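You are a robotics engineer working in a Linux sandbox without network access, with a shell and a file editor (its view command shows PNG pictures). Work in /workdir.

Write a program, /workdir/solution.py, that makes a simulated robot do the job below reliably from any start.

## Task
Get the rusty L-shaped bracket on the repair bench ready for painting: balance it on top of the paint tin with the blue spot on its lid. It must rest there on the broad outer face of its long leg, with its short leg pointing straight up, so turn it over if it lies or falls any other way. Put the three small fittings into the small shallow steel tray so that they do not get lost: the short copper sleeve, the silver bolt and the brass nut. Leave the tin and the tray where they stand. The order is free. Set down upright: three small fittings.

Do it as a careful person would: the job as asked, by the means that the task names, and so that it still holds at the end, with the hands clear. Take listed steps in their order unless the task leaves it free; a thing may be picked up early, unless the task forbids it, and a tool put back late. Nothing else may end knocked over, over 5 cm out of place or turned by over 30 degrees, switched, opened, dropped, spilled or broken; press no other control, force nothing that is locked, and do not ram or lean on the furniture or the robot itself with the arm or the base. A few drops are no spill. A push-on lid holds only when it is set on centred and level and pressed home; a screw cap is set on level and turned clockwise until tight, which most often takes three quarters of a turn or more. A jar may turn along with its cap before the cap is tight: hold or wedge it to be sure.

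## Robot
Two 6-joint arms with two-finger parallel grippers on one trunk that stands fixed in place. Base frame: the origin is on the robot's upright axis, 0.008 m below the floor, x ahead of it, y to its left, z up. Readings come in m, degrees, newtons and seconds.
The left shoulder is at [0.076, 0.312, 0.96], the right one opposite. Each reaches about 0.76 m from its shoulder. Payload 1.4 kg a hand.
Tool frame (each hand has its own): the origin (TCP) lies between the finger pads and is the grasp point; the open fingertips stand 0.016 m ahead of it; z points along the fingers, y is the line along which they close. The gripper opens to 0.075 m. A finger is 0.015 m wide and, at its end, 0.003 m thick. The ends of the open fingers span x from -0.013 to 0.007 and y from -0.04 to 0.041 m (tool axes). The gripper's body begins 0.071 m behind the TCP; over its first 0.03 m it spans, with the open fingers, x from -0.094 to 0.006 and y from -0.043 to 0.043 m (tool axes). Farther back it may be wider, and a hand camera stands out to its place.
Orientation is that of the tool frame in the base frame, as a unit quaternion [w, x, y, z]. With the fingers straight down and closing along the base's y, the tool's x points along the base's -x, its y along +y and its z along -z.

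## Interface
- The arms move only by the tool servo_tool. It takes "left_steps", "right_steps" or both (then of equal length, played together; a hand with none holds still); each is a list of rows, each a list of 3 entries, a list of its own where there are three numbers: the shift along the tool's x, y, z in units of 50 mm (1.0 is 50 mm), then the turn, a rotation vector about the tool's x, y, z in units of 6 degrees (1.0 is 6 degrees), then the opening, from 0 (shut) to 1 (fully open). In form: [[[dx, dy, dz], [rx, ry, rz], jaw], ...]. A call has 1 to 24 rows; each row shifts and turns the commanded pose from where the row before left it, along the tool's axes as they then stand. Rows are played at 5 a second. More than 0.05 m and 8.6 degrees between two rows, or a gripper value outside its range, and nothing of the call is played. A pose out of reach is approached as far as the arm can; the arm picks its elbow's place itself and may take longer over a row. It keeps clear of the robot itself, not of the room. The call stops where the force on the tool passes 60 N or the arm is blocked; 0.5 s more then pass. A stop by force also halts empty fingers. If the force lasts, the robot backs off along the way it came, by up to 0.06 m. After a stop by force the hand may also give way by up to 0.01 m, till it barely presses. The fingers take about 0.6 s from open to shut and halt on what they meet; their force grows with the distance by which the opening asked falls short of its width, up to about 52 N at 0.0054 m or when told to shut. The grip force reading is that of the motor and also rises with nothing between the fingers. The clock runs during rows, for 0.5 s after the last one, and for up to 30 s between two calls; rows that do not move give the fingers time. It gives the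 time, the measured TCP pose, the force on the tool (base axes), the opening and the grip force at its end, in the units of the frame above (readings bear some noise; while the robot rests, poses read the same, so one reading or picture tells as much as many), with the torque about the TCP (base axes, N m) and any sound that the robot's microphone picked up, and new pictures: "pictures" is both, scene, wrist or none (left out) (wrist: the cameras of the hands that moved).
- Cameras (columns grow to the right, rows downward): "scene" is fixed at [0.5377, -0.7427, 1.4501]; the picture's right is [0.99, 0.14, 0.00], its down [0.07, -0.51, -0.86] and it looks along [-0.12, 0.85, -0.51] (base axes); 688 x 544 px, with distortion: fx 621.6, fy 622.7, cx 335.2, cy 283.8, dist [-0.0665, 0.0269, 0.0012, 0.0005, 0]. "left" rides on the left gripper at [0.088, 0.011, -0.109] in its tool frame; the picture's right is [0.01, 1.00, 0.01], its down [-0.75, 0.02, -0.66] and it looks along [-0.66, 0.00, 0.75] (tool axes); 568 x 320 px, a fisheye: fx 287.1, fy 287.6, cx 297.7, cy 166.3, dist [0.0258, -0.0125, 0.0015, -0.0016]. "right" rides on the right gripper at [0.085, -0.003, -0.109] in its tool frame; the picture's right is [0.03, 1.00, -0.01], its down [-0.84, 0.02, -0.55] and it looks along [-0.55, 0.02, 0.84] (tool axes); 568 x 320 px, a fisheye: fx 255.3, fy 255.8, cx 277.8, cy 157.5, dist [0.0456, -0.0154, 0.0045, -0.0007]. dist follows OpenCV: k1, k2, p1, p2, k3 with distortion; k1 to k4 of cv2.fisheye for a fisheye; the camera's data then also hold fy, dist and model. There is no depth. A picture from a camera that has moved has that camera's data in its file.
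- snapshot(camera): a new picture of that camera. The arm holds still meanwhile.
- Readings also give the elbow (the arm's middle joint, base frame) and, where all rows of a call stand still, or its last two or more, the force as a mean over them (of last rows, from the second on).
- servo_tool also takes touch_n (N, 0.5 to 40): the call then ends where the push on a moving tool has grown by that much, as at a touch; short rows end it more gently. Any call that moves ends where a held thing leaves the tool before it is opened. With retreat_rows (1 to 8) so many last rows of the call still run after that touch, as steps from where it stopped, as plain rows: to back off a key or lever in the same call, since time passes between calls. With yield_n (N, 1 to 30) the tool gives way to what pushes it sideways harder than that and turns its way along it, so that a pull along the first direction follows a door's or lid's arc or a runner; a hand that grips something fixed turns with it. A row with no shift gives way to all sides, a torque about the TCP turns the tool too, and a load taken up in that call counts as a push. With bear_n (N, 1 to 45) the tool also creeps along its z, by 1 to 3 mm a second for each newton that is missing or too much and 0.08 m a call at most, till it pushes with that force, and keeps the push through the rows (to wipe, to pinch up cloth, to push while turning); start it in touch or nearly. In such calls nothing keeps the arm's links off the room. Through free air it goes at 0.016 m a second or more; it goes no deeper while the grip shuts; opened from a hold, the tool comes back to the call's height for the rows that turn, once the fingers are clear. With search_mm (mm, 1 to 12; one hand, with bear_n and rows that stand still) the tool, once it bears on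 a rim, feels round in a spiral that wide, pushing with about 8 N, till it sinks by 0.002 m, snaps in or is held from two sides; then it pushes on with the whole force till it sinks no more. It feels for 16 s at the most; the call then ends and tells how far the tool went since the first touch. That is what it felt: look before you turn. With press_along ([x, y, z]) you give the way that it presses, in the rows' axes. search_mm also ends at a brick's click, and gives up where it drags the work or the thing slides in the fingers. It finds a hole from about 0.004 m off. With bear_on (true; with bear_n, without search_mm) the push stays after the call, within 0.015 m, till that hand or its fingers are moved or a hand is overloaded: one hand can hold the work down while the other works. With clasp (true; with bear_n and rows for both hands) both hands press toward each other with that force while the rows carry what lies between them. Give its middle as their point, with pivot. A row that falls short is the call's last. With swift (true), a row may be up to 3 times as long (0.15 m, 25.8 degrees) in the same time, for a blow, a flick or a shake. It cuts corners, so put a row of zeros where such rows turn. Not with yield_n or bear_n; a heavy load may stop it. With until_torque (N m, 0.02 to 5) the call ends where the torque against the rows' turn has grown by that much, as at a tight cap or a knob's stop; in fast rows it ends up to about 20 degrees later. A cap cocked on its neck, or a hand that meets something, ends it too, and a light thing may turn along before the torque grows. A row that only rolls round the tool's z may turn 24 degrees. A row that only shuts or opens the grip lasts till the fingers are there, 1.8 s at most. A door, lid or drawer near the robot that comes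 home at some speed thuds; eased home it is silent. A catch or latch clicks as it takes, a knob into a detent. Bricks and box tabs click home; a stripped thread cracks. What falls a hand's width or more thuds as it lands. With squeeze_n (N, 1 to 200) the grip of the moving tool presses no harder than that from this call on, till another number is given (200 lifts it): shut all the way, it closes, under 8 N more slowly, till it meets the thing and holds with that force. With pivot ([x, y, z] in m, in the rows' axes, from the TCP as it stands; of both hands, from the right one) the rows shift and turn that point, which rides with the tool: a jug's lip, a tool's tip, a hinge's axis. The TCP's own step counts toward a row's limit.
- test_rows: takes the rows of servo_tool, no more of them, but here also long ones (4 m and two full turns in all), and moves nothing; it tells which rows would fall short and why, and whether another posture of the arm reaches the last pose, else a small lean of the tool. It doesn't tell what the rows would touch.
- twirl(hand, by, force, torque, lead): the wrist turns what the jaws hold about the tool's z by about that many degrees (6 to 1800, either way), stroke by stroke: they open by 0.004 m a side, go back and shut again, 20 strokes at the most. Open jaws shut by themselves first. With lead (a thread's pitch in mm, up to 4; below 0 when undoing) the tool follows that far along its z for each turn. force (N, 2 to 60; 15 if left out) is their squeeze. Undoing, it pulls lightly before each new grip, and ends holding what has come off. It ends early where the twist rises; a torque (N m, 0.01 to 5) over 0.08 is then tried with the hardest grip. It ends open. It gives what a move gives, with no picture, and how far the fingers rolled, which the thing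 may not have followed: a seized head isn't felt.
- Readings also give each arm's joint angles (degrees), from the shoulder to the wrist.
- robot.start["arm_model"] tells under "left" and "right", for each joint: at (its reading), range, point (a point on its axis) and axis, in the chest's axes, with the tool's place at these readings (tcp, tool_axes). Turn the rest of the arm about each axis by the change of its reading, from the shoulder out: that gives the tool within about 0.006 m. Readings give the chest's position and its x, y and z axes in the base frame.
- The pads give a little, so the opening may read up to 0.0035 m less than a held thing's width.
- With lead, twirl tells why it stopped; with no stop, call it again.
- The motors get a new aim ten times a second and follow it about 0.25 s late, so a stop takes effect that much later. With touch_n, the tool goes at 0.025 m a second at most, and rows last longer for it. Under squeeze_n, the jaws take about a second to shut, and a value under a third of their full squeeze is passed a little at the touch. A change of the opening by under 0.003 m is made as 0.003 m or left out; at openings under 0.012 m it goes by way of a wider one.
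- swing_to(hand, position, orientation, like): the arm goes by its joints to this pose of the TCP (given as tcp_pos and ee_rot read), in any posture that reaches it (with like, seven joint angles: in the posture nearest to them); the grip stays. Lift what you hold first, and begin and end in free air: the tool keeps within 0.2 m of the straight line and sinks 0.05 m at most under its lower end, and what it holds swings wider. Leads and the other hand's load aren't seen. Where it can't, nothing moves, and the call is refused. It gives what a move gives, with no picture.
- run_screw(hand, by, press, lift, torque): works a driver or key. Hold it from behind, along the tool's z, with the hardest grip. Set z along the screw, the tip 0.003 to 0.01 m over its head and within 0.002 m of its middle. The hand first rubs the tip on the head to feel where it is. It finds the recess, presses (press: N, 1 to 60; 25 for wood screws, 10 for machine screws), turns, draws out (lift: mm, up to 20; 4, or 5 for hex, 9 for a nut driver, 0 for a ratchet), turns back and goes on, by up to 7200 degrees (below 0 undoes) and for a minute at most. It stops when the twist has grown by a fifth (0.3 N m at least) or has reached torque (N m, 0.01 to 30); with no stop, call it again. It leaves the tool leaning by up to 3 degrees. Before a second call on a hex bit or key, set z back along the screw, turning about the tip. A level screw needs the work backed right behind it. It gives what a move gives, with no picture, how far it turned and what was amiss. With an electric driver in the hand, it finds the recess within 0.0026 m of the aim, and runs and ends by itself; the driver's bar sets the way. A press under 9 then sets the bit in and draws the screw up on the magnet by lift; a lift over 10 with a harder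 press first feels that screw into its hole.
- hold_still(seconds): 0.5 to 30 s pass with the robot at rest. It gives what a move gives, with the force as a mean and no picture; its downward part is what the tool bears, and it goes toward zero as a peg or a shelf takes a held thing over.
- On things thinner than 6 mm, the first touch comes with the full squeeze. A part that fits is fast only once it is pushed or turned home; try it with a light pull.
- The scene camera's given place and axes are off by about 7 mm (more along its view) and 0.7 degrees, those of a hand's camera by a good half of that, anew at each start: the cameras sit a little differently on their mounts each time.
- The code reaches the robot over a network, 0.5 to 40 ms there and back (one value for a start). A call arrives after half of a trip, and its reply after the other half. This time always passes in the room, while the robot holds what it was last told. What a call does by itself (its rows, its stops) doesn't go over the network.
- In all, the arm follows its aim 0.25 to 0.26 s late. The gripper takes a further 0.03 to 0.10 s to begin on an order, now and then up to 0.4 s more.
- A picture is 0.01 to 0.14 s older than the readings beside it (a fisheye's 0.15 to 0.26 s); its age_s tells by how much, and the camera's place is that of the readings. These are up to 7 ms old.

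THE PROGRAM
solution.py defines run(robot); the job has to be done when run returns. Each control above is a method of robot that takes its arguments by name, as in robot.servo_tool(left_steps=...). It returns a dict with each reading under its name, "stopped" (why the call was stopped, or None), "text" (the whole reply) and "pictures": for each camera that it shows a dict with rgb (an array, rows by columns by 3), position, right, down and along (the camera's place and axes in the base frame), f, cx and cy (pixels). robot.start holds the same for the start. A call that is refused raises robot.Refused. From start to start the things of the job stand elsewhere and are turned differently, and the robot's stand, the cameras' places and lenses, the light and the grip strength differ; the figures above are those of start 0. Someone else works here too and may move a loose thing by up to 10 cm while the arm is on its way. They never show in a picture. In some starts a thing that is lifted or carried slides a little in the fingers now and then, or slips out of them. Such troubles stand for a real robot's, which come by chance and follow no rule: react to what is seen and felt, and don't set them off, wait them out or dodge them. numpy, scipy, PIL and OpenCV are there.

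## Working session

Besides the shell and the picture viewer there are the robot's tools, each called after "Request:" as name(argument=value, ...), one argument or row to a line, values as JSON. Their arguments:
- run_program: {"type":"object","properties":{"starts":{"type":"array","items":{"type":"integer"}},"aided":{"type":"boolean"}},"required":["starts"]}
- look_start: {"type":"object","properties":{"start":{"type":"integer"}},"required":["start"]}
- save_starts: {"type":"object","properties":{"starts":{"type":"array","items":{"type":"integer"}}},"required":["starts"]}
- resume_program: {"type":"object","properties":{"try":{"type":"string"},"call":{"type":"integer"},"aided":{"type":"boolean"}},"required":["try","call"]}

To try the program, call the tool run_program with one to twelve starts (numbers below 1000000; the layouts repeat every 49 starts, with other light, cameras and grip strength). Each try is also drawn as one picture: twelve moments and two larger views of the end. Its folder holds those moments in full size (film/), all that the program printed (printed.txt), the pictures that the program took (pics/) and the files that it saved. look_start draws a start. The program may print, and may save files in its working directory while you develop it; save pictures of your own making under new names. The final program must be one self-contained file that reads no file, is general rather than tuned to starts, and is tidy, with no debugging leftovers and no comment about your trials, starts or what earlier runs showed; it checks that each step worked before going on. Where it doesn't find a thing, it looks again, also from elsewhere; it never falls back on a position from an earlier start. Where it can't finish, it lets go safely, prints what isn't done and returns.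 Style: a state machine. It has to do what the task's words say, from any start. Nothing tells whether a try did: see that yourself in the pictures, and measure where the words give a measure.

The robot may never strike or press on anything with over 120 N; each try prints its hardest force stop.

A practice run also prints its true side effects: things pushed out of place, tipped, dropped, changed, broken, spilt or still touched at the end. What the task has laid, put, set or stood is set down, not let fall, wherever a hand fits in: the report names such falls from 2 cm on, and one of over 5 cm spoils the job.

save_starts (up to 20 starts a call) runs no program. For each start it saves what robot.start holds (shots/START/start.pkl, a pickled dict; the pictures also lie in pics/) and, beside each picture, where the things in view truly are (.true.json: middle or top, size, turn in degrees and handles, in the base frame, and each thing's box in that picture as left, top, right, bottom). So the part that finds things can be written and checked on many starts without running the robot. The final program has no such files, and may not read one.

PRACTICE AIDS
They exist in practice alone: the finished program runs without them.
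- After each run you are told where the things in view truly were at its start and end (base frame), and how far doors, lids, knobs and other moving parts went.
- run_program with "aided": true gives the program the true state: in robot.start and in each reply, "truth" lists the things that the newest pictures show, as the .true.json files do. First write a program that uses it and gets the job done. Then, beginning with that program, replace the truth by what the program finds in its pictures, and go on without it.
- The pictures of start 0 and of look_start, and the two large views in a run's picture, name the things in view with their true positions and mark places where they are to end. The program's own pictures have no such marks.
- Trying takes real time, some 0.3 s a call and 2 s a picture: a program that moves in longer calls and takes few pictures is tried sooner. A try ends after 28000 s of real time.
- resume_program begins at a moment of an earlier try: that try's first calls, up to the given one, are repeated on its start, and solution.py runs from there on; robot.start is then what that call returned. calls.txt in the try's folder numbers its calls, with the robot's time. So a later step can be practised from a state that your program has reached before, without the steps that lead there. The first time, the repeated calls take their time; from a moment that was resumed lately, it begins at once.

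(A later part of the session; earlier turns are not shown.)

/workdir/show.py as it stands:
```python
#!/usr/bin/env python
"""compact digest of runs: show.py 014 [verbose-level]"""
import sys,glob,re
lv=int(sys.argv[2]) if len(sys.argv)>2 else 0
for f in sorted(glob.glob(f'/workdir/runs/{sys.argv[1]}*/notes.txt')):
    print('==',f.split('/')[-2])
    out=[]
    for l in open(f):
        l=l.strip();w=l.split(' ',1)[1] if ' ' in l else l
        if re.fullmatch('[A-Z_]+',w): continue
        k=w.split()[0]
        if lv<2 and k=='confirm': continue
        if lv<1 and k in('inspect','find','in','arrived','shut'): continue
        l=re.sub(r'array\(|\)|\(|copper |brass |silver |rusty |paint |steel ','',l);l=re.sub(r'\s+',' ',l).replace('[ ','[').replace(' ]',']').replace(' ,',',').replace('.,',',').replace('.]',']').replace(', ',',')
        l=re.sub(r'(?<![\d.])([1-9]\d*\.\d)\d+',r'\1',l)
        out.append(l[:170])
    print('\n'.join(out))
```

```bash
cd /workdir && cat src/j_finder.py src/f_shapes.py
```

```text
# ----------------------------------------------------------------------------------------- finding

class Finder:
    """Keeps track of where the loose things are."""

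    CONVINCING = {TIN: 0.45, TRAY: 0.5, BRACKET: 0.43, SLEEVE: 0.45, NUT: 0.42, BOLT: 0.3}
    MOST_SEARCHES = 5

    def __init__(self, world):
        self.world = world
        self.since = dict.fromkeys(LOOSE, 0)    # for each thing, the first picture since it last moved
        self.unsure = set()                     # the things that need a close look
        self.last_seen = {}
        self.last_at_rest = {}                  # each thing as it was last measured or set down
        self.searches = Counter()
        self.alarms = {}                        # where each thing was when a picture last failed to show it

    def views(self, kind):
        return self.world.views[self.since[kind]:]

    def screens(self, kind):
        return self.world.apart_from(kind, UNSEEN, CARDS)

    def doubt(self, kind):
        """The thing may have moved: the pictures so far no longer count for it."""
        self.since[kind] = len(self.world.views)
        self.unsure.add(kind)

    @property
    def missing(self):
        return [kind for kind in LOOSE if kind not in self.world.things and self.searches[kind] < self.MOST_SEARCHES]

    def locate_bench(self, tolerance):
        """Finds the bench's height and frame in all pictures so far; tells whether it could."""
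        world = self.world
        for arm in world.arms:
            arm.hand.find_fingertips([view.rgb for view in world.views if view.hand is arm.hand])
        world.calibration.adjust(tolerance)
        world.calibration.adjust(6)
        rough = locate_machines(world.views, world.arms[0].linkage.base[Z] - 0.06, play=0.08)
        if rough is None:
            return False
        world.calibration.find_height(rough.position[Z] + 4 * MM)
        world.calibration.adjust(4)
        machines = locate_machines(world.views, world.height)
        if machines is not None:
            world.things[MACHINES] = machines
            for view in world.views:
                view.compare_with_wood(world.bench_points(15 * MM))
        return machines is not None

    def look_over(self, points, earlier, turns):
        """Pictures from high enough to pass over whatever may stand on the bench."""
        world = self.world
        for arm in world.arms:
            world.park(arm)
        world.things[UNSEEN] = replace(world.things[MACHINES], kind=UNSEEN)
        try:
            first = len(world.views)
            for arms in turns:
                world.look(points, earlier + world.views[first:], arms)
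        finally:
            del world.things[UNSEEN]

    def look_for(self, kind):
        """Looks round the place where the thing was lost; failing that, over the whole bench."""
        world = self.world
        if kind in self.last_seen:
            points = world.bench_points(0.03)
            points = points[length((points - self.last_seen.pop(kind).position)[:, :2]) < 0.13 + kind.radius]
            if len(points):
                return self.look_over(points, self.views(kind), [world.arms] * 3)
        return self.look_over(world.bench_points(0.06), self.views(kind), [[arm] for arm in world.arms for _ in range(4)])

    def places(self, kind, near=None):
        """Where a thing may rest. For each top: how to search it, a frame on it, and two corners in that frame."""
        things = self.world.things
        tops = [(colour_merits, things[MACHINES].pose, *WORK_AREA)]
        if kind in FITTINGS and TRAY in things:
            inside = TRAY.parts[0].high[:2] - 12 * MM
            tops.append((edge_merits, shifted(things[TRAY].pose, TRAY_FLOOR * UP), -inside, inside))
        if kind is BRACKET and TIN in things:
            inside = TIN_BODY.high[:2] + 20 * MM
            tops.append((colour_merits, shifted(things[TIN].pose, TIN_LID * things[TIN].size * UP), -inside, inside))
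        for merits, frame, low, high in tops:
            if near is not None:
                centre = carry(invert(frame), [near.position])[0, :2]
                low, high = np.maximum(low, centre - 20 * MM), np.minimum(high, centre + 20 * MM)
            if (low < high).all() and (near is None or abs(frame[Z, 3] - near.foot) < 20 * MM):
                yield merits, frame, low, high

    def ranked(self, things):
        """Those poses of a thing for which there is room, the likeliest first."""
        possible = [thing for thing in things if fits_among(thing, thing.pose[None], self.screens(thing.kind))[0]]
        return sorted(possible, key=lambda thing: -thing.score * (0.93 if thing.rest else 1) * min(0.5 + thing.seen, 1))

    def candidates(self, kind, near=None):
        return self.ranked(thing for place in self.places(kind, near)
                           for thing in search(kind, self.views(kind), self.screens(kind), *place))

    def find(self, kind):
        self.searches[kind] += 1
        found = self.candidates(kind)
        note("find", kind.name, [(round(t.score, 2), t.rest, t.position) for t in found[:3]])
        if found and found[0].score > 0.6 * self.CONVINCING[kind]:
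            self.world.things[kind] = found[0]
            self.unsure.add(kind)

    def find_cards(self):
        """The card stand is kept at the shredder's end of the bench."""
        points = self.world.bench_points(15 * MM)
        points = points[self.world.things[MACHINES].inward(points)[:, Y] > 0.2]
        cards = locate_cards(self.world.views, self.world.apart_from(MACHINES, CARDS), points)
        if cards is not None:
            self.world.things[CARDS] = cards

    def look_at(self, thing, count):
        points = thing.corners if thing.kind is not TIN else thing.corners[thing.kind.corners[:, Z] > 0] + 3 * MM * UP
        first = len(self.world.views)
        for _ in range(count):
            self.world.look(points, self.world.views[first:])
        return self.world.views[first:]

    def inspect(self, kind):
        """Measures a thing in new pictures from close by. If they do not show it, it counts as lost."""
        things = self.world.things
        fresh = self.look_at(things[kind], 2)
        expected = things.pop(kind)
        self.unsure.discard(kind)
        self.review(fresh, expected.position)
        found = self.ranked(fit(thing, fresh, self.screens(kind), level_spread(kind, 3 * MM, size=0.03))
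                            for thing in [expected, *self.candidates(kind, expected)[:3]])
        note("inspect", kind.name, [(round(t.score, 2), t.rest) for t in found], [(round(t.seen, 2), round(t.size, 3), t.position, (t.position - expected.position) / MM) for t in found[:1]])
        if found and found[0].score > self.CONVINCING[kind]:
            things[kind] = self.last_at_rest[kind] = self.right_way_round(found[0])
            self.searches[kind] = 0
            self.world.lost.pop(kind, None)
        elif expected.score > self.CONVINCING[kind]:
            self.lose(expected)
            self.since[kind] -= len(fresh)
            self.world.lost.setdefault(kind, expected)

    def right_way_round(self, thing):
        """The two ends of a sleeve or nut look alike. Its top falls away from where it stood."""
        before = self.last_at_rest.get(thing.kind)
        if before is None or not thing.kind.mouths or thing.rest == 0:
            return thing
        top = before.pose[:3, Z] if before.rest else (thing.position - before.position) * [1, 1, 0]
        return thing if top @ thing.pose[:3, Z] > 0 else replace(thing, pose=thing.pose @ make_pose(turn(Y, np.pi)))

    def lose(self, thing):
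        """The thing is gone from this pose, but is likely to lie nearby."""
        self.world.things.pop(thing.kind, None)
        self.last_seen[thing.kind] = thing
        self.since[thing.kind] = len(self.world.views)

    def confirm(self, kind, views):
        """Tells whether the pictures agree with the thing's place, and refines that place by them."""
        expected = self.world.things[kind]
        thing = fit(expected, views, self.screens(kind), level_spread(kind, 2.5 * MM) * [1, 1, 1, 1, 1, 0.3, 1])
        note("confirm", kind.name, round(thing.score, 2), round(expected.score, 2), round(thing.seen, 2), (thing.position - expected.position) / MM)
        if thing.seen < 0.4:
            return True
        # A picture tells little about a shift along its line of sight.
        sights = unit(thing.position - np.array([view.eye for view in views]))
        shift = (np.eye(3) - sights.T @ sights / len(views)) @ (thing.position - expected.position)
        if thing.score < 0.85 * self.CONVINCING[kind] or length(shift) > 5 * MM + 0.05 * kind.radius:
            looked_into = kind in self.alarms and length(self.alarms[kind] - expected.position) < 5 * MM
            self.alarms[kind] = expected.position
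            return looked_into
        if thing.seen > 0.6 and thing.score > 0.5 and length(views[0].eye - thing.position) < 0.25:
            self.world.things[kind] = replace(expected, pose=shifted(expected.pose, shift * [0.8, 0.8, 0]))
        return True

    def review(self, views, place):
        """Checks the things round a place in the newest pictures; returns those that seem to have moved."""
        known = [self.world.things[kind] for kind in LOOSE if kind in self.world.things and kind not in self.unsure]
        moved = [thing.kind for thing in known if length(thing.position - place) < 0.16 and not self.confirm(thing.kind, views)]
        for kind in moved:
            self.doubt(kind)
        return moved

    def in_hand(self, arm, view):
        """The thing in the fingers: as it was taken, unless the picture clearly shows that it has slid."""
        give = np.array([MM, MM, MM, 2 * DEG, 2 * DEG, 2 * DEG, 0])
        slide = give * [4, 1, 4, 1, 6, 1, 1]
        axes, radius = view.tool[:3, :3], arm.load.kind.radius
        expected = replace(arm.load, pose=view.tool @ arm.load.pose)
        steady = fit(expected, [view], [], give, axes)
        slid = max((fit(replace(expected, pose=shifted(expected.pose, -share * radius * UP)), [view], [], slide, axes)
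                    for share in (0, 0.1, 0.2, 0.3)), key=lambda thing: thing.score)
        note("in hand", arm.load.kind.name, round(steady.score, 2), round(slid.score, 2), round(slid.seen, 2), (slid.position - expected.position) @ view.tool[:3, :3] / MM, rotation_vector(slid.pose[:3, :3] @ expected.pose[:3, :3].T) @ view.tool[:3, :3] / DEG)
        if slid.score > max(steady.score + 0.2, 0.6) and length(slid.corners - expected.corners).max() > 4 * MM + 0.08 * radius:
            return replace(slid, pose=invert(view.tool) @ slid.pose)
        return arm.load
# ------------------------------------------------------------------------------------------ shapes

def box(xs, ys, zs):
    return Solid(grid(xs, ys, zs) * MM)


def rounded_rectangle(long, wide, radius, height):
    arc = ring(radius, 16, height) @ turn(Z, np.pi / 16)
    return arc + np.sign(arc) * [long / 2 - radius, wide / 2 - radius, 0]


@dataclass(frozen=True, eq=False)
class Kind:
    """The shape of a thing in its own frame, in which it stands upright."""

    name: str
    parts: tuple                    # its convex parts
    finish: str = "any"             # its colour
    downs: tuple = ((0, 0, -1),)    # for each way of resting, upright first: the direction that points down
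    repeat: float = 2 * np.pi       # the turn about its z after which it looks the same; 0 if it is round
    marks: tuple = ()               # (part, colour) of what it is known by, if not by its whole outline
    mouths: tuple = ()              # the ends of its bore
    hollow: tuple = ()              # its walls, if a hand may reach into it
    varies: float = 0.02            # by what share its size may differ

    @cached_property
    def looks(self):
        return self.marks or [(part, self.finish) for part in self.parts] + [(mouth, "dark") for mouth in self.mouths]

    @cached_property
    def skin(self):
        """Points all over it, some millimetres apart."""
        points = np.concatenate([np.linspace(part.corners[:, None], part.corners[None], 25).reshape(-1, 3)
                                 for part in self.parts])
        return np.r_[self.corners, points[np.unique((points / (8 * MM)).round(), axis=0, return_index=True)[1]]]

    @cached_property
    def corners(self):
        return np.concatenate([part.corners for part in self.parts])

    @cached_property
    def radius(self):
        return length(self.corners).max()

    @cached_property
    def rests(self):
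        """Its pose on a level top, for each way of resting."""
        planes = Solid(self.corners).planes
        faces = [planes[(planes[:, :3] @ down).argmax()] for down in self.downs]
        axes = [unit(np.cross(face[:3], [0, 0, -1]) + [0, 1e-9, 0]) for face in faces]
        return [make_pose(rotation_matrix(axis * np.arccos(np.clip(-face[Z], -1, 1))), [0, 0, -face[3]])
                for face, axis in zip(faces, axes)]


ALONG_X = turn(Y, -np.pi / 2) @ turn(X, np.pi / 2)
FLAT_OR_ON_EDGE = ((0, 0, -1), (0, -1, 0))
SLEEVE = Kind("copper sleeve", (Solid(prism(11.6, 20, -12.2, 12.2) * MM),), "copper", FLAT_OR_ON_EDGE, 0,
              mouths=tuple(Solid(prism(10.3, 20, 0.99 * end, end) * MM) for end in (-12.2, 12.2)), varies=0.13)
NUT = Kind("brass nut", (Solid(prism(11.8, 6, -4.8, 4.8) * MM),), "brass", FLAT_OR_ON_EDGE, np.pi / 3,
           mouths=tuple(Solid(prism(5.9, 6, 0.99 * end, end) * MM) for end in (-4.8, 4.8)), varies=0.13)
BOLT = Kind("silver bolt", (Solid(prism(8.4, 6, -27, -21) @ ALONG_X * MM),
                            Solid(prism(4.4, 16, -21, 27) @ ALONG_X * MM)), "steel")
BRACKET = Kind("rusty bracket", (box([-80, 80], [-15, 15], [0, 5]), box([-80, -75], [-15, 15], [0, 60])), "rust",
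               ((0, 0, -1), (0, -1, 0), (0, 1, 0), (-1, 0, 0), (0.35, 0, 1)))
TIN_BODY = Solid(prism(53, 40, -61, 61) * MM)
TIN = Kind("paint tin", (TIN_BODY,), "blue", repeat=0,
           marks=((Solid(prism(26.5, 32, 60.9, 61) * MM), "blue"), (TIN_BODY, "any")))
TRAY = Kind("steel tray", (Solid(np.r_[rounded_rectangle(104, 70, 7, 0), rounded_rectangle(111, 77, 10, 13.5)] * MM),),
            "steel", repeat=np.pi, varies=0.06,
            marks=((Solid(np.r_[rounded_rectangle(111, 77, 10, 12), rounded_rectangle(111, 77, 10, 13)] * MM), "steel"),),
            hollow=(box([-55, -49], [-38, 38], [0, 13.5]), box([49, 55], [-38, 38], [0, 13.5]),
                    box([-55, 55], [-38, -32], [0, 13.5]), box([-55, 55], [32, 38], [0, 13.5])))
CARDS = Kind("card stand", (Solid(prism(82, 16, 0, 32) * MM), Solid(prism(70, 16, 0, 100) * MM)))
FITTINGS = (BOLT, NUT, SLEEVE)
LOOSE = (TIN, TRAY, BRACKET, SLEEVE, NUT, BOLT)
GOAL = {BRACKET: TIN, **dict.fromkeys(FITTINGS, TRAY)}
TRAY_FLOOR = 4 * MM
TIN_LID = 61 * MM
BRACKET_BALANCE = -12 * MM  # along the long leg, between its middle and the centre of mass

# The machines that are fixed to the bench, in the bench's frame: its origin lies under the paint shaker's
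# green button, x points into the shaker and y along the bench.
MACHINES = Kind("machines", (
    box([5, 270], [-60, 201], [0, 322]), box([-6, 10], [-68, 201], [88, 322]),      # shaker and its door
    box([8, 50], [-87, 228], [0, 12]), box([-46, 0], [165, 191], [150, 260]),       # its feet and handle
    Solid((prism(17, 16, -5, 10)[:, ::-1] + [0, 0, 50]) * MM),  # its button
    box([25, 200], [322, 535], [0, 212]), box([3, 30], [353, 387], [143, 172]),     # shredder and switch
    box([16, 180], [-385, -165], [0, 75]), box([25, 170], [-375, -175], [70, 140]),  # cleaner and basket
    box([-2, 20], [-350, -310], [20, 60]),                                          # its button
    Solid((prism(79, 16, -25, 20) @ turn(X, -np.pi / 2) + [-104, -685, 150]) * MM),  # wire wheel
    box([-26, -16], [-714, -656], [65, 238]), box([-135, -16], [-714, -656], [228, 238]),  # its guard
    box([-180, -28], [-890, -705], [0, 8]), box([-180, -28], [-885, -722], [0, 95]),  # its foot
    box([-168, -40], [-885, -712], [88, 214]), box([-202, -178], [-845, -819], [30, 62]),  # its motor and switch
    box([130, 400], [-1500, 1500], [380, 1000]), box([270, 400], [-1500, 1500], [0, 1000]),  # drawers, wall
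    box([-360, 300], [700, 1500], [0, 300])))                                       # the next table's jars
UNSEEN = Kind("things not yet found", (box([-350, 120], [-1020, 660], [0, 125]),))
WORK_AREA = np.array([[-340, -780], [130, 570]]) * MM
BENCH_TOP = box([-345, 120], [-1020, 660], [-1000, 1000])


@dataclass(frozen=True, eq=False)
class Thing:
    kind: Kind
    pose: np.ndarray
    size: float = 1.0
    score: float = 0.0      # how well the pictures show it there
    seen: float = 0.0       # the share of its outline that was in view

    @property
    def position(self):
        return self.pose[:3, 3]

    @property
    def rest(self):
        """The number of the way of resting that its pose is nearest to."""
        return int(np.argmax([rest[Z, :3] @ self.pose[Z, :3] for rest in self.kind.rests]))

    @property
    def corners(self):
        return self.outward(self.kind.corners)

    @property
    def foot(self):
        return self.corners[:, Z].min()

    def outward(self, points):
        return carry(self.pose, np.multiply(points, self.size))

    def inward(self, points):
        return (points - self.position) @ self.pose[:3, :3] / self.size

    def hides(self, eye, points):
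        return np.any([part.hides(self.inward(eye), self.inward(points)) for part in self.kind.hollow or self.kind.parts], 0)

    def gap(self, centres, radii, most=40 * MM):
        """Its least distance from each set of balls, as far as that is under the given one."""
        local = self.inward(centres).astype(np.float32)
        radii = np.broadcast_to(radii, local.shape[:-1])
        least = np.full(radii.shape, most)
        low, high = local.min(-2), local.max(-2)
        for part in self.kind.hollow or self.kind.parts:
            near = np.maximum(low - part.high, part.low - high).max(-1) < most + radii.max(-1)
            least[near] = np.minimum(least[near], part.distance(local[near]) * self.size - radii[near])
        return least.min(-1)
```

```bash
cd /workdir && cat src/g_vision.py; cat dev.py
```

```text
# ------------------------------------------------------------------------------------------ vision

def ramp(value, low, high):
    return np.clip((value - low) / (high - low), 0, 1)


def paints(rgb):
    """How clearly each pixel shows one of the strong paints: orange or red, green, and blue."""
    red, green, blue = np.moveaxis(np.log(rgb.astype(np.float32) + 12), -1, 0)
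    return np.stack([ramp(red - green, 0.45, 0.65), ramp(green - np.maximum(red, blue - 0.15), 0.12, 0.35),
                     ramp(blue - red, 0.3, 0.6)], -1)


def locate_machines(views, height, play=0.0):
    """Finds the bench's frame by the machines' painted fronts and buttons. Its height may be off by the play."""
    def spot(centre, radius):
        return np.r_[ring(radius, 10), ring(radius / 2, 5)][:, ::-1] + centre

    orange, green, blue = range(3)
    shaker = np.r_[grid([6], np.linspace(-52, 194, 12), [6, 80]), grid([6], [-52, -25, 25, 170, 194], [25, 45, 65])]
    cleaner = np.r_[grid([17], np.linspace(-376, -174, 10), [8, 66]), grid([17], [-376, -358, -300], [25, 50])]
    marks = [(shaker, orange, 4), (cleaner, blue, 2), (spot([0, 0, 50], 13), green, 2), (spot([9, -330, 40], 13), green, 1),
             (spot([18, 370, 158], 6), orange, 0.5), (spot([-190, -832, 45], 6), orange, 0.5),
             (grid([-10, -40], np.linspace(-52, 194, 8), [0]), orange, -1)]
    maps = [paints(view.rgb) * view.hand.open_view(view.opening)[..., None] for view in views]

    def frames(places):
        return make_pose(turn(Z, places[..., 3]), places[..., :3])

    def best_of(places):
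        """The place whose marks are seen best, its support, and in how many pictures each mark shows."""
        seen = np.array([sum(sample(painted, view.project(carry(frames(places), points * MM)))[..., paint].mean(1)
                             for view, painted in zip(views, maps)) for points, paint, _ in marks])
        support = np.array([weight for _, _, weight in marks]) @ np.log(0.3 + seen)
        return places[support.argmax()], support.max(), seen[:, support.argmax()]

    found = []
    for view, painted in zip(views, maps):
        _, _, stats, middles = cv2.connectedComponentsWithStats((painted[..., green] > 0.5).astype(np.uint8))
        framed = sample(cv2.blur(painted[..., orange], (31, 31)), middles) > 0.25
        for middle in middles[1:][(framed & (stats[:, 4] > 15))[1:]]:
            place, *_ = best_of(np.concatenate([
                grid(*(view.on_level(middle[None], level + 50 * MM) - 50 * MM * UP).T, np.arange(-100, 100, 3) * DEG)
                for level in height + np.arange(-play, play + MM, 8 * MM)]))
            for step in (8, 6, 4, 3, 2, 1, 0.5):
                place, support, seen = best_of(place + grid(*[np.arange(-2, 3)] * 4) * [MM, MM, play / 160, 0.2 * DEG] * step)
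            if seen[0] > 1 and seen[1] > 0.4 and seen[2] > 1:
                found.append(Thing(MACHINES, frames(place), score=support))
    note("machines", [(round(t.score, 1), round(np.arctan2(t.pose[1, 0], t.pose[0, 0]) / DEG), round((t.position[Z] - height) / MM)) for t in found])
    return max(found, key=lambda thing: thing.score, default=None)


def likeness(finish, tints):
    """How well colours, reckoned from the bench's, suit a finish: 0 to 1."""
    red, yellow, light = np.moveaxis(tints, -1, 0)
    if finish == "steel":
        return ramp(-yellow, 0.03, 0.14) * ramp(red + yellow, -1.3, -0.9) * ramp(light, -0.45, -0.2)
    if finish == "brass":
        return ramp(np.maximum(yellow, red), 0.05, 0.2) * (0.5 + 0.5 * ramp(yellow - red, -0.15, 0.03))
    if finish == "copper":
        return ramp(red, 0.08, 0.28)
    if finish == "rust":
        return ramp(red, 0.06, 0.2) * (0.5 + 0.5 * ramp(red - yellow, -0.05, 0.08))
    if finish == "blue":
        return ramp(-red - yellow, 0.8, 1.2)
    if finish == "cards":
        return ramp(np.maximum(-1.7 * red, -yellow), 0.6, 0.9)
    return np.ones_like(red)


def outline(thing, part, view):
    """Points round a part's outline in the thing's frame, their outward directions, and the pixels each stands for."""
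    eye = thing.inward(view.eye)
    ahead = unit(part.corners.mean(0) - eye)
    sight = part.corners - eye
    flat = sight @ np.linalg.svd(ahead[None])[2][1:].T / np.maximum(sight @ ahead, 5 * MM)[:, None]
    start = cv2.convexHull(flat.astype(np.float32), returnPoints=False)[:, 0]
    end = np.roll(start, -1)
    arc = np.r_[0, np.cumsum(length(unit(sight[end]) - unit(sight[start])))] / Calibration.PIXEL
    count = int(np.clip(arc[-1] / 2.5, 16, 70))
    edge, along = np.divmod(np.interp((np.arange(count) + 0.5) / count * arc[-1], arc, np.arange(len(arc))), 1)
    start, end = start[edge.astype(int)], end[edge.astype(int)]
    points = part.corners[start] + along[:, None] * (part.corners[end] - part.corners[start])
    normals = unit(np.cross(sight[start], sight[end]))
    normals *= -np.sign(normals @ ahead)[:, None]
    own = np.full(count, part not in thing.kind.mouths or ahead @ unit(part.corners.mean(0)) < -0.25)
    for other in thing.kind.parts:
        if other is not part and part in thing.kind.parts:
            own &= ~other.hides(eye, eye + 3 * (points + normals * MM - eye))
    return points[own], normals[own], arc[-1] / count


def edge_match(finish, deep, inner, outer, far, before, after):
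    """How well colours sampled across an outline, and two along it, show the edge of something with this finish."""
    across, along, inside, outside = (np.einsum("...i,...i", change, change)
                                      for change in (inner - outer, before - after, deep - inner, outer - far))
    edge = (across - along) / (across + along + 0.2 * (inside + outside) + 0.06 ** 2)
    suits = ramp((outer - inner)[..., 2], 0, 0.05) if finish == "dark" else likeness(finish, (deep + inner) / 2)
    return edge * (0.45 + 0.55 * suits)


def outline_match(thing, poses, sizes, views, screens, blur=0.0):
    """How well the pictures show the outline at poses near the thing's (0 to 1), and the most of it in one view."""
    total, pixels, most = np.zeros(len(poses)), 0.0, 0.0
    for view in views:
        in_view = in_all = 0.0
        for part, finish in thing.kind.looks:
            points, normals, weight = outline(thing, part, view)
            placed = thing.outward(points)
            visible = sample(view.clear, view.project(placed)) > 0
            in_all += weight * len(points)
            for screen in screens if visible.any() else ():
                visible &= ~screen.hides(view.eye, placed)
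            if not visible.any():
                continue
            step = np.maximum(1.5 * Calibration.PIXEL * length(placed - view.eye), blur)[:, None] * normals
            aside = np.cross(step, unit(points - thing.inward(view.eye)))
            probes = np.concatenate([(points + offset)[visible] for offset in (-2.2 * step, -step, step, 2.2 * step, aside, -aside)])
            probes = (probes * sizes[:, None, None]) @ poses[:, :3, :3].transpose(0, 2, 1) + poses[:, None, :3, 3]
            match = edge_match(finish, *np.split(sample(view.tints, view.project(probes)), 6, axis=1))
            total += weight * match.sum(1)
            in_view += weight * visible.sum()
        pixels += in_view
        most = max(most, in_view / in_all)
    return total / (pixels + 10), most


def nearest_views(thing, views, count):
    views = [view for view in views if sample(view.clear, view.project(thing.outward(thing.kind.skin))).mean() > 0.15]
    return sorted(views, key=lambda view: length(view.eye - thing.position))[:count]


def fit(thing, views, screens, spread, axes=np.eye(3)):
    """Moves the thing to where its outline suits the pictures best.

    The spread tells how far it may be off: along three axes, about them, and in size."""
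    random = np.random.default_rng(0)
    middle = thing.kind.corners.mean(0, keepdims=True)
    views = nearest_views(thing, views, 6)
    for scale, keep in [(1, 1), (0.6, 2), (0.4, 4), (0.25, 6), (0.15, 8), (0.1, 8), (0.06, 8)]:
        def moved(changes):
            centre = thing.outward(middle)[0]
            motion = make_pose(rotation_matrix(changes[..., 3:6] @ axes.T), centre + changes[..., :3] @ axes.T)
            sizes = np.clip(thing.size + changes[..., 6], 1 - thing.kind.varies, 1 + thing.kind.varies)
            return motion @ shifted(thing.pose, -centre), sizes

        trials = np.r_[np.zeros((1, 7)), random.normal(size=(140, 7))] * spread * scale
        match, _ = outline_match(thing, *moved(trials), views, screens, blur=0.4 * scale * max(spread[:3]))
        pose, size = moved(trials[np.argsort(-match)[:keep]].mean(0))
        thing = replace(thing, pose=pose, size=float(size))
    return judged(thing, views, screens)


def judged(thing, views, screens):
    match, seen = outline_match(thing, thing.pose[None], np.array([thing.size]), views, screens)
    return replace(thing, score=match[0], seen=seen)


def level_spread(kind, shift, height=0.0, size=0.0):
    """The spread for the fit of a thing that rests on a level top."""
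    return np.array([shift, shift, height, 0, 0, min(shift / kind.radius, 0.4), size])


def evidence(finish, views, screens, points):
    """How well the pictures agree that each point has this finish. Pixels that show known things don't count."""
    total, weights = np.zeros(points.shape[:-1]), np.full(points.shape[:-1], 1.5)
    for view in views:
        free = view.clear.copy()
        for screen in screens:
            for part in screen.kind.parts:
                corners = screen.outward(part.corners)
                edges = np.linspace(corners[:, None], corners[None], 5 if len(corners) < 10 else 2).reshape(-1, 3)
                edges = edges[(edges - view.eye) @ view.pose[:3, Z] > 0]
                if len(edges) > 2 and length(part.high - part.low) < 1:
                    cv2.fillConvexPoly(free, cv2.convexHull(view.project(edges).astype(np.int32)), 0)
        free = cv2.erode(free, np.ones((5, 5), np.uint8)).astype(np.float32)
        votes = sample(np.dstack([likeness(finish, view.tints) * free, free]), view.project(points))
        nearness = 1 / length(points - view.eye)
        total += votes[..., 0] * nearness
        weights += votes[..., 1] * nearness
    return total / weights


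def locate_cards(views, screens, points):
    """Finds the card stand, which is only in the way, by its blue, green and purple cards."""
    votes = evidence("cards", views, screens, points + 65 * MM * UP) ** 2
    around = votes * (length(points[:, None] - points) < 0.07)
    best = around[around.sum(1).argmax()]
    return Thing(CARDS, make_pose(position=np.average(points, 0, best))) if best.sum() > 0.05 else None


def telltale_points(kind):
    """Points in the thing at which its colour is expected."""
    if kind.hollow:
        return np.concatenate([np.linspace([*wall.low[:2], wall.high[Z]], wall.high, 12) for wall in kind.hollow])
    random = np.random.default_rng(0)
    return np.concatenate([(random.choice(part.corners, (30, 3)) * random.dirichlet([0.5] * 3, 30)[..., None]).sum(1)
                           for part, finish in kind.looks if finish == kind.finish])


def colour_merits(kind, rest, views, screens, frame, xs, ys, yaws):
    """How well the colours suit the thing at each turn and each place of a grid in the frame."""
    cell = xs[1] - xs[0]
    border = int(kind.radius / cell) + 1
    wide = [values[0] + cell * np.arange(-border, len(values) + border) for values in (xs, ys)]
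    points = carry(kind.rests[rest], telltale_points(kind))
    levels = np.linspace(points[:, Z].min(), points[:, Z].max(), 2 * int(np.ptp(points[:, Z]) / (18 * MM)) + 3)[1::2]
    volume = evidence(kind.finish, views, [] if kind is TIN else screens, carry(frame, grid(*wide, levels)))
    volume = volume.reshape(len(wide[X]), len(wide[Y]), -1).transpose(2, 0, 1).astype(np.float32, order="C")
    around = int(max(30 * MM, kind.radius) / cell)
    volume -= 0.7 * ndimage.uniform_filter(volume, (1, around, around))
    windows = np.lib.stride_tricks.sliding_window_view(volume, (len(xs), len(ys)), (1, 2))
    level = np.abs(points[:, Z, None] - levels).argmin(1)
    offsets = (carry(make_pose(turn(Z, yaws)), points) / cell).round().astype(int) + border
    return np.array([sum(windows[k, i, j] for k, (i, j, _) in zip(level, cells)) for cells in offsets]) / len(points)


def edge_merits(kind, rest, views, screens, frame, xs, ys, yaws):
    """The same by the outline. That is slower, but works on a top that mirrors all colours."""
    shifts = grid(xs, ys, [0]) @ frame[:3, :3].T
    things = [Thing(kind, frame @ make_pose(turn(Z, yaw)) @ kind.rests[rest]) for yaw in yaws]
    middles = [replace(thing, pose=shifted(thing.pose, shifts.mean(0))) for thing in things]
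    views = nearest_views(middles[0], views, 3)
    merits = [outline_match(middle, shifted(thing.pose, shifts), np.ones(len(shifts)), views, [], xs[1] - xs[0])[0]
              * fits_among(thing, shifted(thing.pose, shifts), screens) for thing, middle in zip(things, middles)]
    return np.reshape(merits, (len(yaws), len(xs), len(ys)))


def fits_among(thing, poses, others):
    """Whether there is room for the thing at each pose."""
    skin = carry(poses, thing.kind.skin * thing.size)
    return np.all([other.gap(skin, 0.0, MM) > (-12 if other.kind is MACHINES else -2) * MM for other in others], 0)


def search(kind, views, screens, merits, frame, low, high):
    """The likely poses of a thing that rests on the frame's level, between two corners in that frame."""
    cell = max(2.5 * MM, kind.radius / 25)
    span = int(kind.radius / 2 / cell)
    xs, ys = (np.arange(low[k], high[k] + 1.5 * cell, cell) for k in (X, Y))
    for rest in range(len(kind.rests)):
        repeat = kind.repeat if rest == 0 else 2 * np.pi
        yaws = np.arange(0, max(repeat, DEG), 2 * cell / kind.radius)
        merit = merits(kind, rest, views, screens, frame, xs, ys, yaws)
        for rank in range(4 if rest == 0 else 2):
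            k, i, j = np.unravel_index(merit.argmax(), merit.shape)
            if merit[k, i, j] < 0.06:
                break
            alike = (np.cos(yaws - yaws[k]) > 0.7) | (repeat <= np.pi)
            merit[alike, max(i - span, 0):i + span + 1, max(j - span, 0):j + span + 1] = -1
            for yaw in yaws[k] + np.array([0, np.pi] if rank == 0 and kind.repeat > np.pi else [0]):
                guess = Thing(kind, frame @ make_pose(turn(Z, yaw), [xs[i], ys[j], 0]) @ kind.rests[rest])
                yield fit(guess, views, screens, level_spread(kind, 1.5 * cell, size=0.04))
import os;os.environ['OMP_NUM_THREADS']='1';os.environ['OPENBLAS_NUM_THREADS']='1'
import glob,pickle,sys,time,json
for _f in sorted(glob.glob('/workdir/src/[a-z]_*.py')): exec(compile(open(_f).read(),_f,'exec'))
from mont import mont
np.set_printoptions(suppress=True,precision=3,linewidth=170)
def truth(s):
    T={}
    for c in ['left','right','scene']:
        for x in json.load(open(f'/workdir/shots/{s%49}/pics/000_{c}.true.json'))['things']:
            if 'centre' in x: T[x['name']]=x
    return T
def note(*a): print(*a)
def loadlog(r): return pickle.load(open(glob.glob(f'/workdir/runs/{r}/log.pkl')[-1],'rb'))
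def pics(r,sel=None,cols=4,scale=.85,out='v/a.png'):
    ims=[];lb=[];k=0
    for i,(n,a,d) in enumerate(loadlog(r)):
        for c,p in d['pictures'].items():
            if i:
                if sel is None or k in sel: ims.append(p['rgb'][::-1,::-1,::-1] if c!='scene' else p['rgb'][...,::-1]);lb.append(f'{k}:{i}{c[0]}')
                k+=1
    mont(ims,cols,out,scale,lb)
class End(BaseException): pass
class Replay:
    class Refused(Exception): pass
    def __init__(s,r,stop=None): s.all=loadlog(r);s.start=s.all[0][2];s.i=0;s.stop=stop or len(s.all)-1
    @property
    def log(s): return s.all[:s.i+1]
    def __getattr__(s,n):
        def f(**k):
            if s.i>=s.stop: raise End()
            s.i+=1;return s.all[s.i][2]
        return f
def truths(L):
    T={}
    for _,_,r in L:
        for t in r.get('truth',[]):
            if 'centre' in t: T.setdefault(t['name'],t)
    return T
def calib(r,n=99,inc=False):
    L=loadlog(r)
    if isinstance(L[0],dict): L=[(0,0,d) for d in L if d['tag'] in('v','start')]
    H=[HandModel(s,L[0][2]) for s in('left','right')];C=Calibration(H)
    V=[(h,d,i) for i,(_,_,d) in enumerate(L) if i for h in H if h.side in d['pictures']][:n]
    for h in H: h.find_fingertips([d['pictures'][h.side]['rgb'] for g,d,_ in V if g is h][:9])
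    first=10 if any(g is H[1] for g,_,_ in V[:10]) else len(V)
    for k,(h,d,i) in enumerate(V):
        v=View(h,d);v.call=i;v.truth={t['name']:t for t in d.get('truth',[]) if 'centre' in t};C.add(v)
        if k==first-1: C.adjust(30);C.find_height();C.adjust(6)
        elif k>=first: C.adjust()
    C.adjust(3)
    return C,{**truth(int(r.split('start')[1])),**truths(L)}
def blob(C,p,ch,r=.05):
    O=[]
    for v in C.views:
        m=(paints(v.rgb)[...,ch]>.5).astype(np.uint8);n,lab,st,mid=cv2.connectedComponentsWithStats(m);op=v.hand.open_view(.075);op[[0,-1]]=0;op[:,[0,-1]]=0
        for k in range(1,n):
            if st[k,4]<12: continue
            d=unit(v.rays(np.argwhere(lab==k)[:,::-1]).mean(0))
            if length(np.cross(d,p-v.eye))<r and op[lab==k].all(): O.append((v.eye,d))
    if len(O)<2: return None
    E,D=map(np.array,zip(*O));P=np.eye(3)-D[:,:,None]*D[:,None];x=np.array(p)
    for s in (.03,.02,.01,.005,.003,.002,.001,.001):
        e=length(np.cross(D,x-E));w=1/(1+(e/s)**2)**2;x=np.linalg.solve((P*w[:,None,None]).sum(0),np.einsum('n,nij,nj->i',w,P,E))
    return x if (e<.002).sum()>=3 else None
NAMES={BOLT:'large bolt',NUT:'large brass nut',SLEEVE:'large coupling',TRAY:'drip tray',BRACKET:'rusty bracket',TIN:'bedroom paint tin',CARDS:'card stand'}
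def cached(r):
    f=f'/workdir/v/c_{r}.pkl'
    if not os.path.exists(f):
        C,T=calib(r);M=locate_machines(C.views[:18],C.height)
        pickle.dump((C.views,C.height,M.pose,T),open(f,'wb'))
    V,h,Mp,T=pickle.load(open(f,'rb'));M=Thing(MACHINES,Mp)
    a,b=(np.array(T[k]['centre']) for k in('paint shaker start button','wire wheel'))
    G=Mp@invert(make_pose(turn(Z,np.arctan2(*(b-a)[1::-1])-np.arctan2(-.685,-.104)),a-[0,0,.05]))
    th={k:Thing(k,G@make_pose(turn(Z,T[n]['yaw']*DEG),T[n]['centre'][:2]+[a[2]-.05])@k.rests[0]) for k,n in NAMES.items()}
    return V,h,M,th,T
SETS=['010_start0']+[f'011_start{s}' for s in(1,3,6,8,14,19,27,40)]
def crop(v,img,p,half,px=110):
    c=v.project(p);s=px/(2*half*270/length(p-v.eye));A=np.array([[-s,0,px/2+s*c[0]],[0,-s,px/2+s*c[1]]])
    return cv2.warpAffine(img,A,(px,px),flags=cv2.INTER_CUBIC),A
def bestviews(V,t,n):
    P=t.outward(t.kind.corners);return sorted([v for v in V if sample(v.hand.open_view(v.opening),v.project(P)).mean()>.9],key=lambda v:length(v.eye-t.position))[:n]
def draw(v,things,p,half,px=190):
    im,A=crop(v,np.clip(v.rgb[...,::-1]*1.2,0,255).astype(np.uint8),p,half,px)
    for t in things:
        for part,_ in t.kind.looks:
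            for q in v.project(t.outward(outline(t,part,v)[0]))@A[:,:2].T+A[:,2]: cv2.circle(im,tuple((q*4).astype(int).tolist()),3,(255,255,0),-1,cv2.LINE_AA,2)
    return im
def yaw(t): return np.arctan2(t.pose[1,0],t.pose[0,0])/DEG
def dyaw(a,b):
    r=a.kind.repeat/DEG;return 0 if r==0 else (yaw(a)-yaw(b)+r/2)%r-r/2
def labelled(r):
    """views with per-view true things (mapped to the calibration's gauge)"""
    V,h,M,th,T=cached(r);g=M.outward(grid(np.arange(-.33,0,.015),np.arange(-.66,.6,.015),[0]))
    G=th[TIN].pose@invert(make_pose(turn(Z,T[NAMES[TIN]]['yaw']*DEG),T[NAMES[TIN]]['centre']));z0=T[NAMES[TIN]]['foot_top_z'][0];cur=dict(T)
    for v in V:
        v.compare_with_wood(g);cur.update(v.truth);v.things={}
        for k,n in NAMES.items():
            t=cur[n];P=G@make_pose(turn(Z,(t['yaw']+30*(k is NUT))*DEG)@k.rests[0][:3,:3],t['centre'])
            size=t['size'][0]/np.ptp(k.corners[:,0]) if k is not CARDS else 1
            P[2,3]=h+(t['foot_top_z'][0] if k in (TRAY,BRACKET,CARDS) else t['centre'][2])-z0
            v.things[k]=Thing(k,P,size,seen=n in v.truth,score=t['tilt'])
    return V,M
def replay(r,stop,quiet=True):
    """re-runs the Job on a logged run up to call `stop` (code must be unchanged in its calls)"""
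    global note
    old=note
    if quiet: note=lambda *a: None
    J=Job(Replay(r,stop))
    try: J.run()
    except End: pass
    note=old
    return J
KINDS={k.name:k for k in (*LOOSE,CARDS,MACHINES,UNSEEN)}
def _obj(c,d): o=object.__new__(c);o.__dict__.update(d);return o
def snaps(r):
    """views with .call .load .things .truth .h"""
    out=[];cur={}
    for s in pickle.load(open(f'/workdir/runs/{r}/snap.pkl','rb')):
        v=s['view']
            h=v['hand'];v=_obj(View,v);v.hand=_obj(HandModel,{**h,'nominal':Linkage(h['nominal']),'lens':_obj(Lens,h['lens'])})
        v.tints=v.tints.astype(np.float32);v.call=s['call'];v.h=s['h'];cur={**cur,**s['truth']};v.truth=cur;v.shown=set(s['truth'])
        v.things={KINDS[n]:Thing(KINDS[n],*p) for n,p in s['things'].items()}
        v.load=s['load'] and Thing(KINDS[s['load'][0]],v.tool@s['load'][1],s['load'][2]);out.append(v)
    return out
def world_at(r,call=9999):
    """World as believed at the last picture before `call`, arms at home"""
    V=[v for v in snaps(r) if v.call<=call];W=World(Replay(r));W.calibration.height=V[-1].h;W.things.update(V[-1].things)
    for a in W.arms:
        a.hand=[v.hand for v in V if v.hand.side==a.side][-1]
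        P=a.linkage.forward(W.home(a));a.reply=dict(a.reply,**{a.side+'_tcp_pos':P[:3,3],a.side+'_ee_rot':np.roll(Rotation.from_matrix(P[:3,:3]).as_quat(),1)})
    W.views.extend(V);return W
```

```bash
cd /workdir && python show.py 021_start14 0 | cut -c1-220 | head -150; cat t7.py; cat t23.py
```

```text
== 021_start14
[72] plan bolt 0 tray left 17.9 w 53 [[-24,55,42,55,0,1],63,0.0,[-7,15,105,33,7,13],63,0.0]
[106] down 0.1 [0.14 0.165 -0.111] [0.8,-0.5,4.5]
[113] plan nut 0 tray left 1.7 w 21 [[2,45,59,50,12,23],47,0.0,[-7,21,96,36,6,12],37,0.0]
[145] down -0.1 [-2.3 0.376 0.066] [1.3,0.1,3.4]
[152] plan bracket 0 tin right 0.5 w 5 [[15,41,61,55,28,48],31,0.0,[29,29,54,62,9,13],31,0.0]
[191] down 7.3 [-0.805 -0.388 -7.4] [5.2,4.1,4.5]
[199] plan sleeve 0 drag left 2.3 w 0 [[-16,53,68,0,-11,84],0,0.87,[-17,34,101,-14,-12,83],0,0.87]
[217] down 2.0 [-1.5 0.459 -1.9] [3.1,-1.5,1.6]
[244] plan sleeve 1 tray left 5.5 w 23 [[-9,44,74,7,-10,-27],49,-0.28,[6,25,98,49,35,-103],49,-0.0]
[269] TROUBLE the left arm stopped: stopped in row 6 left hand: the held thing left the tool; the commanded pose is now the measured one
[283] plan sleeve 1 drag left 0.6 w 0 [[-19,52,65,19,-46,53],0,0.87,[-16,48,72,14,-45,55],0,0.87]
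[300] down -1.1 [-1.8 -0.134 1.1] [2.8,-1.8,1.1]
[305] TROUBLE the left hand was held off its way
[311] plan sleeve 1 drag left 0.6 w 0 [[-15,42,86,-2,-30,70],0,0.87,[-13,40,90,-5,-28,72],0,0.87]
[328] down -2.6 [-1.2 -0.142 2.5] [-8.0,1.5,1.1]
[332] TROUBLE the left hand was held off its way
[338] plan sleeve 1 drag left 1.2 w 0 [[-8,34,97,-7,-5,87],0,0.83,[-1,29,105,-10,2,91],0,0.83]
[351] down 8.0 [-0.289 -0.269 -8.1] [2.6,-1.2,1.9]
[368] plan sleeve 1 machines left 4.5 w 24 [[6,57,39,66,4,-102],50,-0.28,[23,22,97,48,12,-74],50,-0.28]
[385] TROUBLE the left arm stopped: stopped in row 6 left hand: the held thing left the tool; the commanded pose is now the measured one
[397] plan sleeve 1 drag left 0.9 w 0 [[3,33,105,-19,-9,-95],0,-0.88,[6,31,108,-21,-7,-94],0,-0.88]
[414] down -2.1 [-1.4 -0.661 2.0] [1.4,-0.6,1.6]
[441] plan sleeve 1 drag left 1.4 w 24 [[6,52,46,59,30,61],50,0.1,[-4,50,51,52,26,50],50,0.1]
[479] plan sleeve 1 drag left 0.9 w 24 [[-1,43,67,36,34,49],50,0.1,[-4,41,71,33,33,46],50,0.1]
[510] plan sleeve 1 drag left 1.9 w 0 [[3,45,76,18,45,-51],0,-0.85,[6,43,79,19,47,-48],0,-0.85]
[524] down 1.7 [-1.3 0.609 -1.6] [-0.5,-0.5,1.7]
[546] cpu 351
from dev import *
import xtruth
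class Mock:
    def __init__(s,k): s.start=pickle.load(open(f'shots/{k}/start.pkl','rb'))
def alltruth(s):
    T=truth(s)
    for k in (s+49,):
        if k<60: T={**xtruth.truth(k),**T}
    for f in glob.glob(f'runs/011_start{s}'): T={**truths(loadlog(f[5:])),**T}
    return T
def world(s):
    T=alltruth(s);b=xtruth.benchframe(T)
    if b is None: return None
    W=World(Mock(s));W.calibration.height=b[0][2];W.things[MACHINES]=Thing(MACHINES,make_pose(b[1],b[0]))
    for a in W.arms:
        P=a.linkage.forward(W.home(a));a.reply=dict(a.reply,**{a.side+'_tcp_pos':P[:3,3],a.side+'_ee_rot':np.roll(Rotation.from_matrix(P[:3,:3]).as_quat(),1)})
    for k,n in NAMES.items():
        if n in T: W.things[k]=Thing(k,make_pose(turn(Z,(T[n]['yaw']+30*(k is NUT))*DEG),T[n]['centre'][:2]+[W.height])@k.rests[0])
    return W
def desc(t):
    f=lambda v:'p%.0f s%.0f o%.0f'%(np.arccos(-v.tool[2,2])/DEG*np.sign(-v.tool[2,0]+1e-9),np.arcsin(v.tool[2,1])/DEG,(v.opening-t.width)*1e3)
    return f'{t.thing.kind.name.split()[1][:3]}{t.thing.rest}{t.arm.side[0].upper()} w{t.width*1e3:.0f} {f(t.take)}/{(t.put.opening-t.width)*1e3:.0f}'
def solve(W,todo):
    P=Planner(W);o=[]
    for it in range(9):
        if not todo: break
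        t=P.next_transfer([W.things[k] for k in todo])
        if t is None: break
        n=2 if t.dragged else int(t.support.kind is MACHINES);k=t.thing.kind;W.things[k]=t.placed;o.append(['','STOP ','DRAG '][n]+desc(t)+' c%.1f'%t.cost)
        if n==0: todo.remove(k)
    return ' | '.join(o)+(' FAIL %s'%[k.name for k in todo] if todo else '')
def one(s):
    W=world(s)
    if W is None or TRAY not in W.things: return f'{s} -'
    t0=time.time();o=solve(W,[k for k in (*FITTINGS,BRACKET) if k in W.things]);return f'{s} %.0fs '%(time.time()-t0)+o
if __name__=='__main__':
    import multiprocessing as mp
    for o in mp.Pool(2).imap(one,list(map(int,sys.argv[1:])) or range(49)): print(o,flush=True)
"""planner coverage with a fitting moved"""
from t7 import *
Planner.to_follow=lambda s,t:[]
def case(n):
    R=np.random.default_rng(n);s=n%49;W=world(s)
    if W is None or TRAY not in W.things: return None
    ks=[k for k in FITTINGS if k in W.things];k=ks[R.integers(len(ks))];t=W.things[k];P=Planner(W)
    for _ in range(50):
        m=replace(t,pose=shifted(t.pose,turn(Z,R.uniform(0,6.28))[:,0]*R.uniform(.05,.1)))
        if P.room(m,m.pose[None])[0]>.008 and W.things[MACHINES].inward(m.position)[0]>-.32: break
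    else: return None
    for o in ks: del W.things[o]
    W.things[k]=m;return W,k,s
def one(n):
    c=case(n)
    if c is None: return None
    W,k,s=c;m=W.things[k];d=min(length((m.position-a.linkage.base)[:2]) for a in W.arms)
    near=min(W.apart_from(k),key=lambda o:o.gap(m.outward(m.kind.skin)[None],0.,.3)[0]);g=near.gap(m.outward(m.kind.skin)[None],0.,.3)[0]
    o=solve(W,[k])
    return f'{n} r{d:.3f} {near.kind.name} {g*1e3:.0f} b{W.things[MACHINES].inward(m.position)[:2]} '+o if 'DRAG' in o or 'FAIL' in o else 'ok'
if __name__=='__main__':
    import multiprocessing as mp
    n=0
    for o in mp.Pool(2).imap(one,range(*map(int,sys.argv[1:3])) if sys.argv[1]!='l' else map(int,sys.argv[2:])):
        if o=='ok': n+=1
        elif o: print(o,flush=True)
    print(n,'ok')
```

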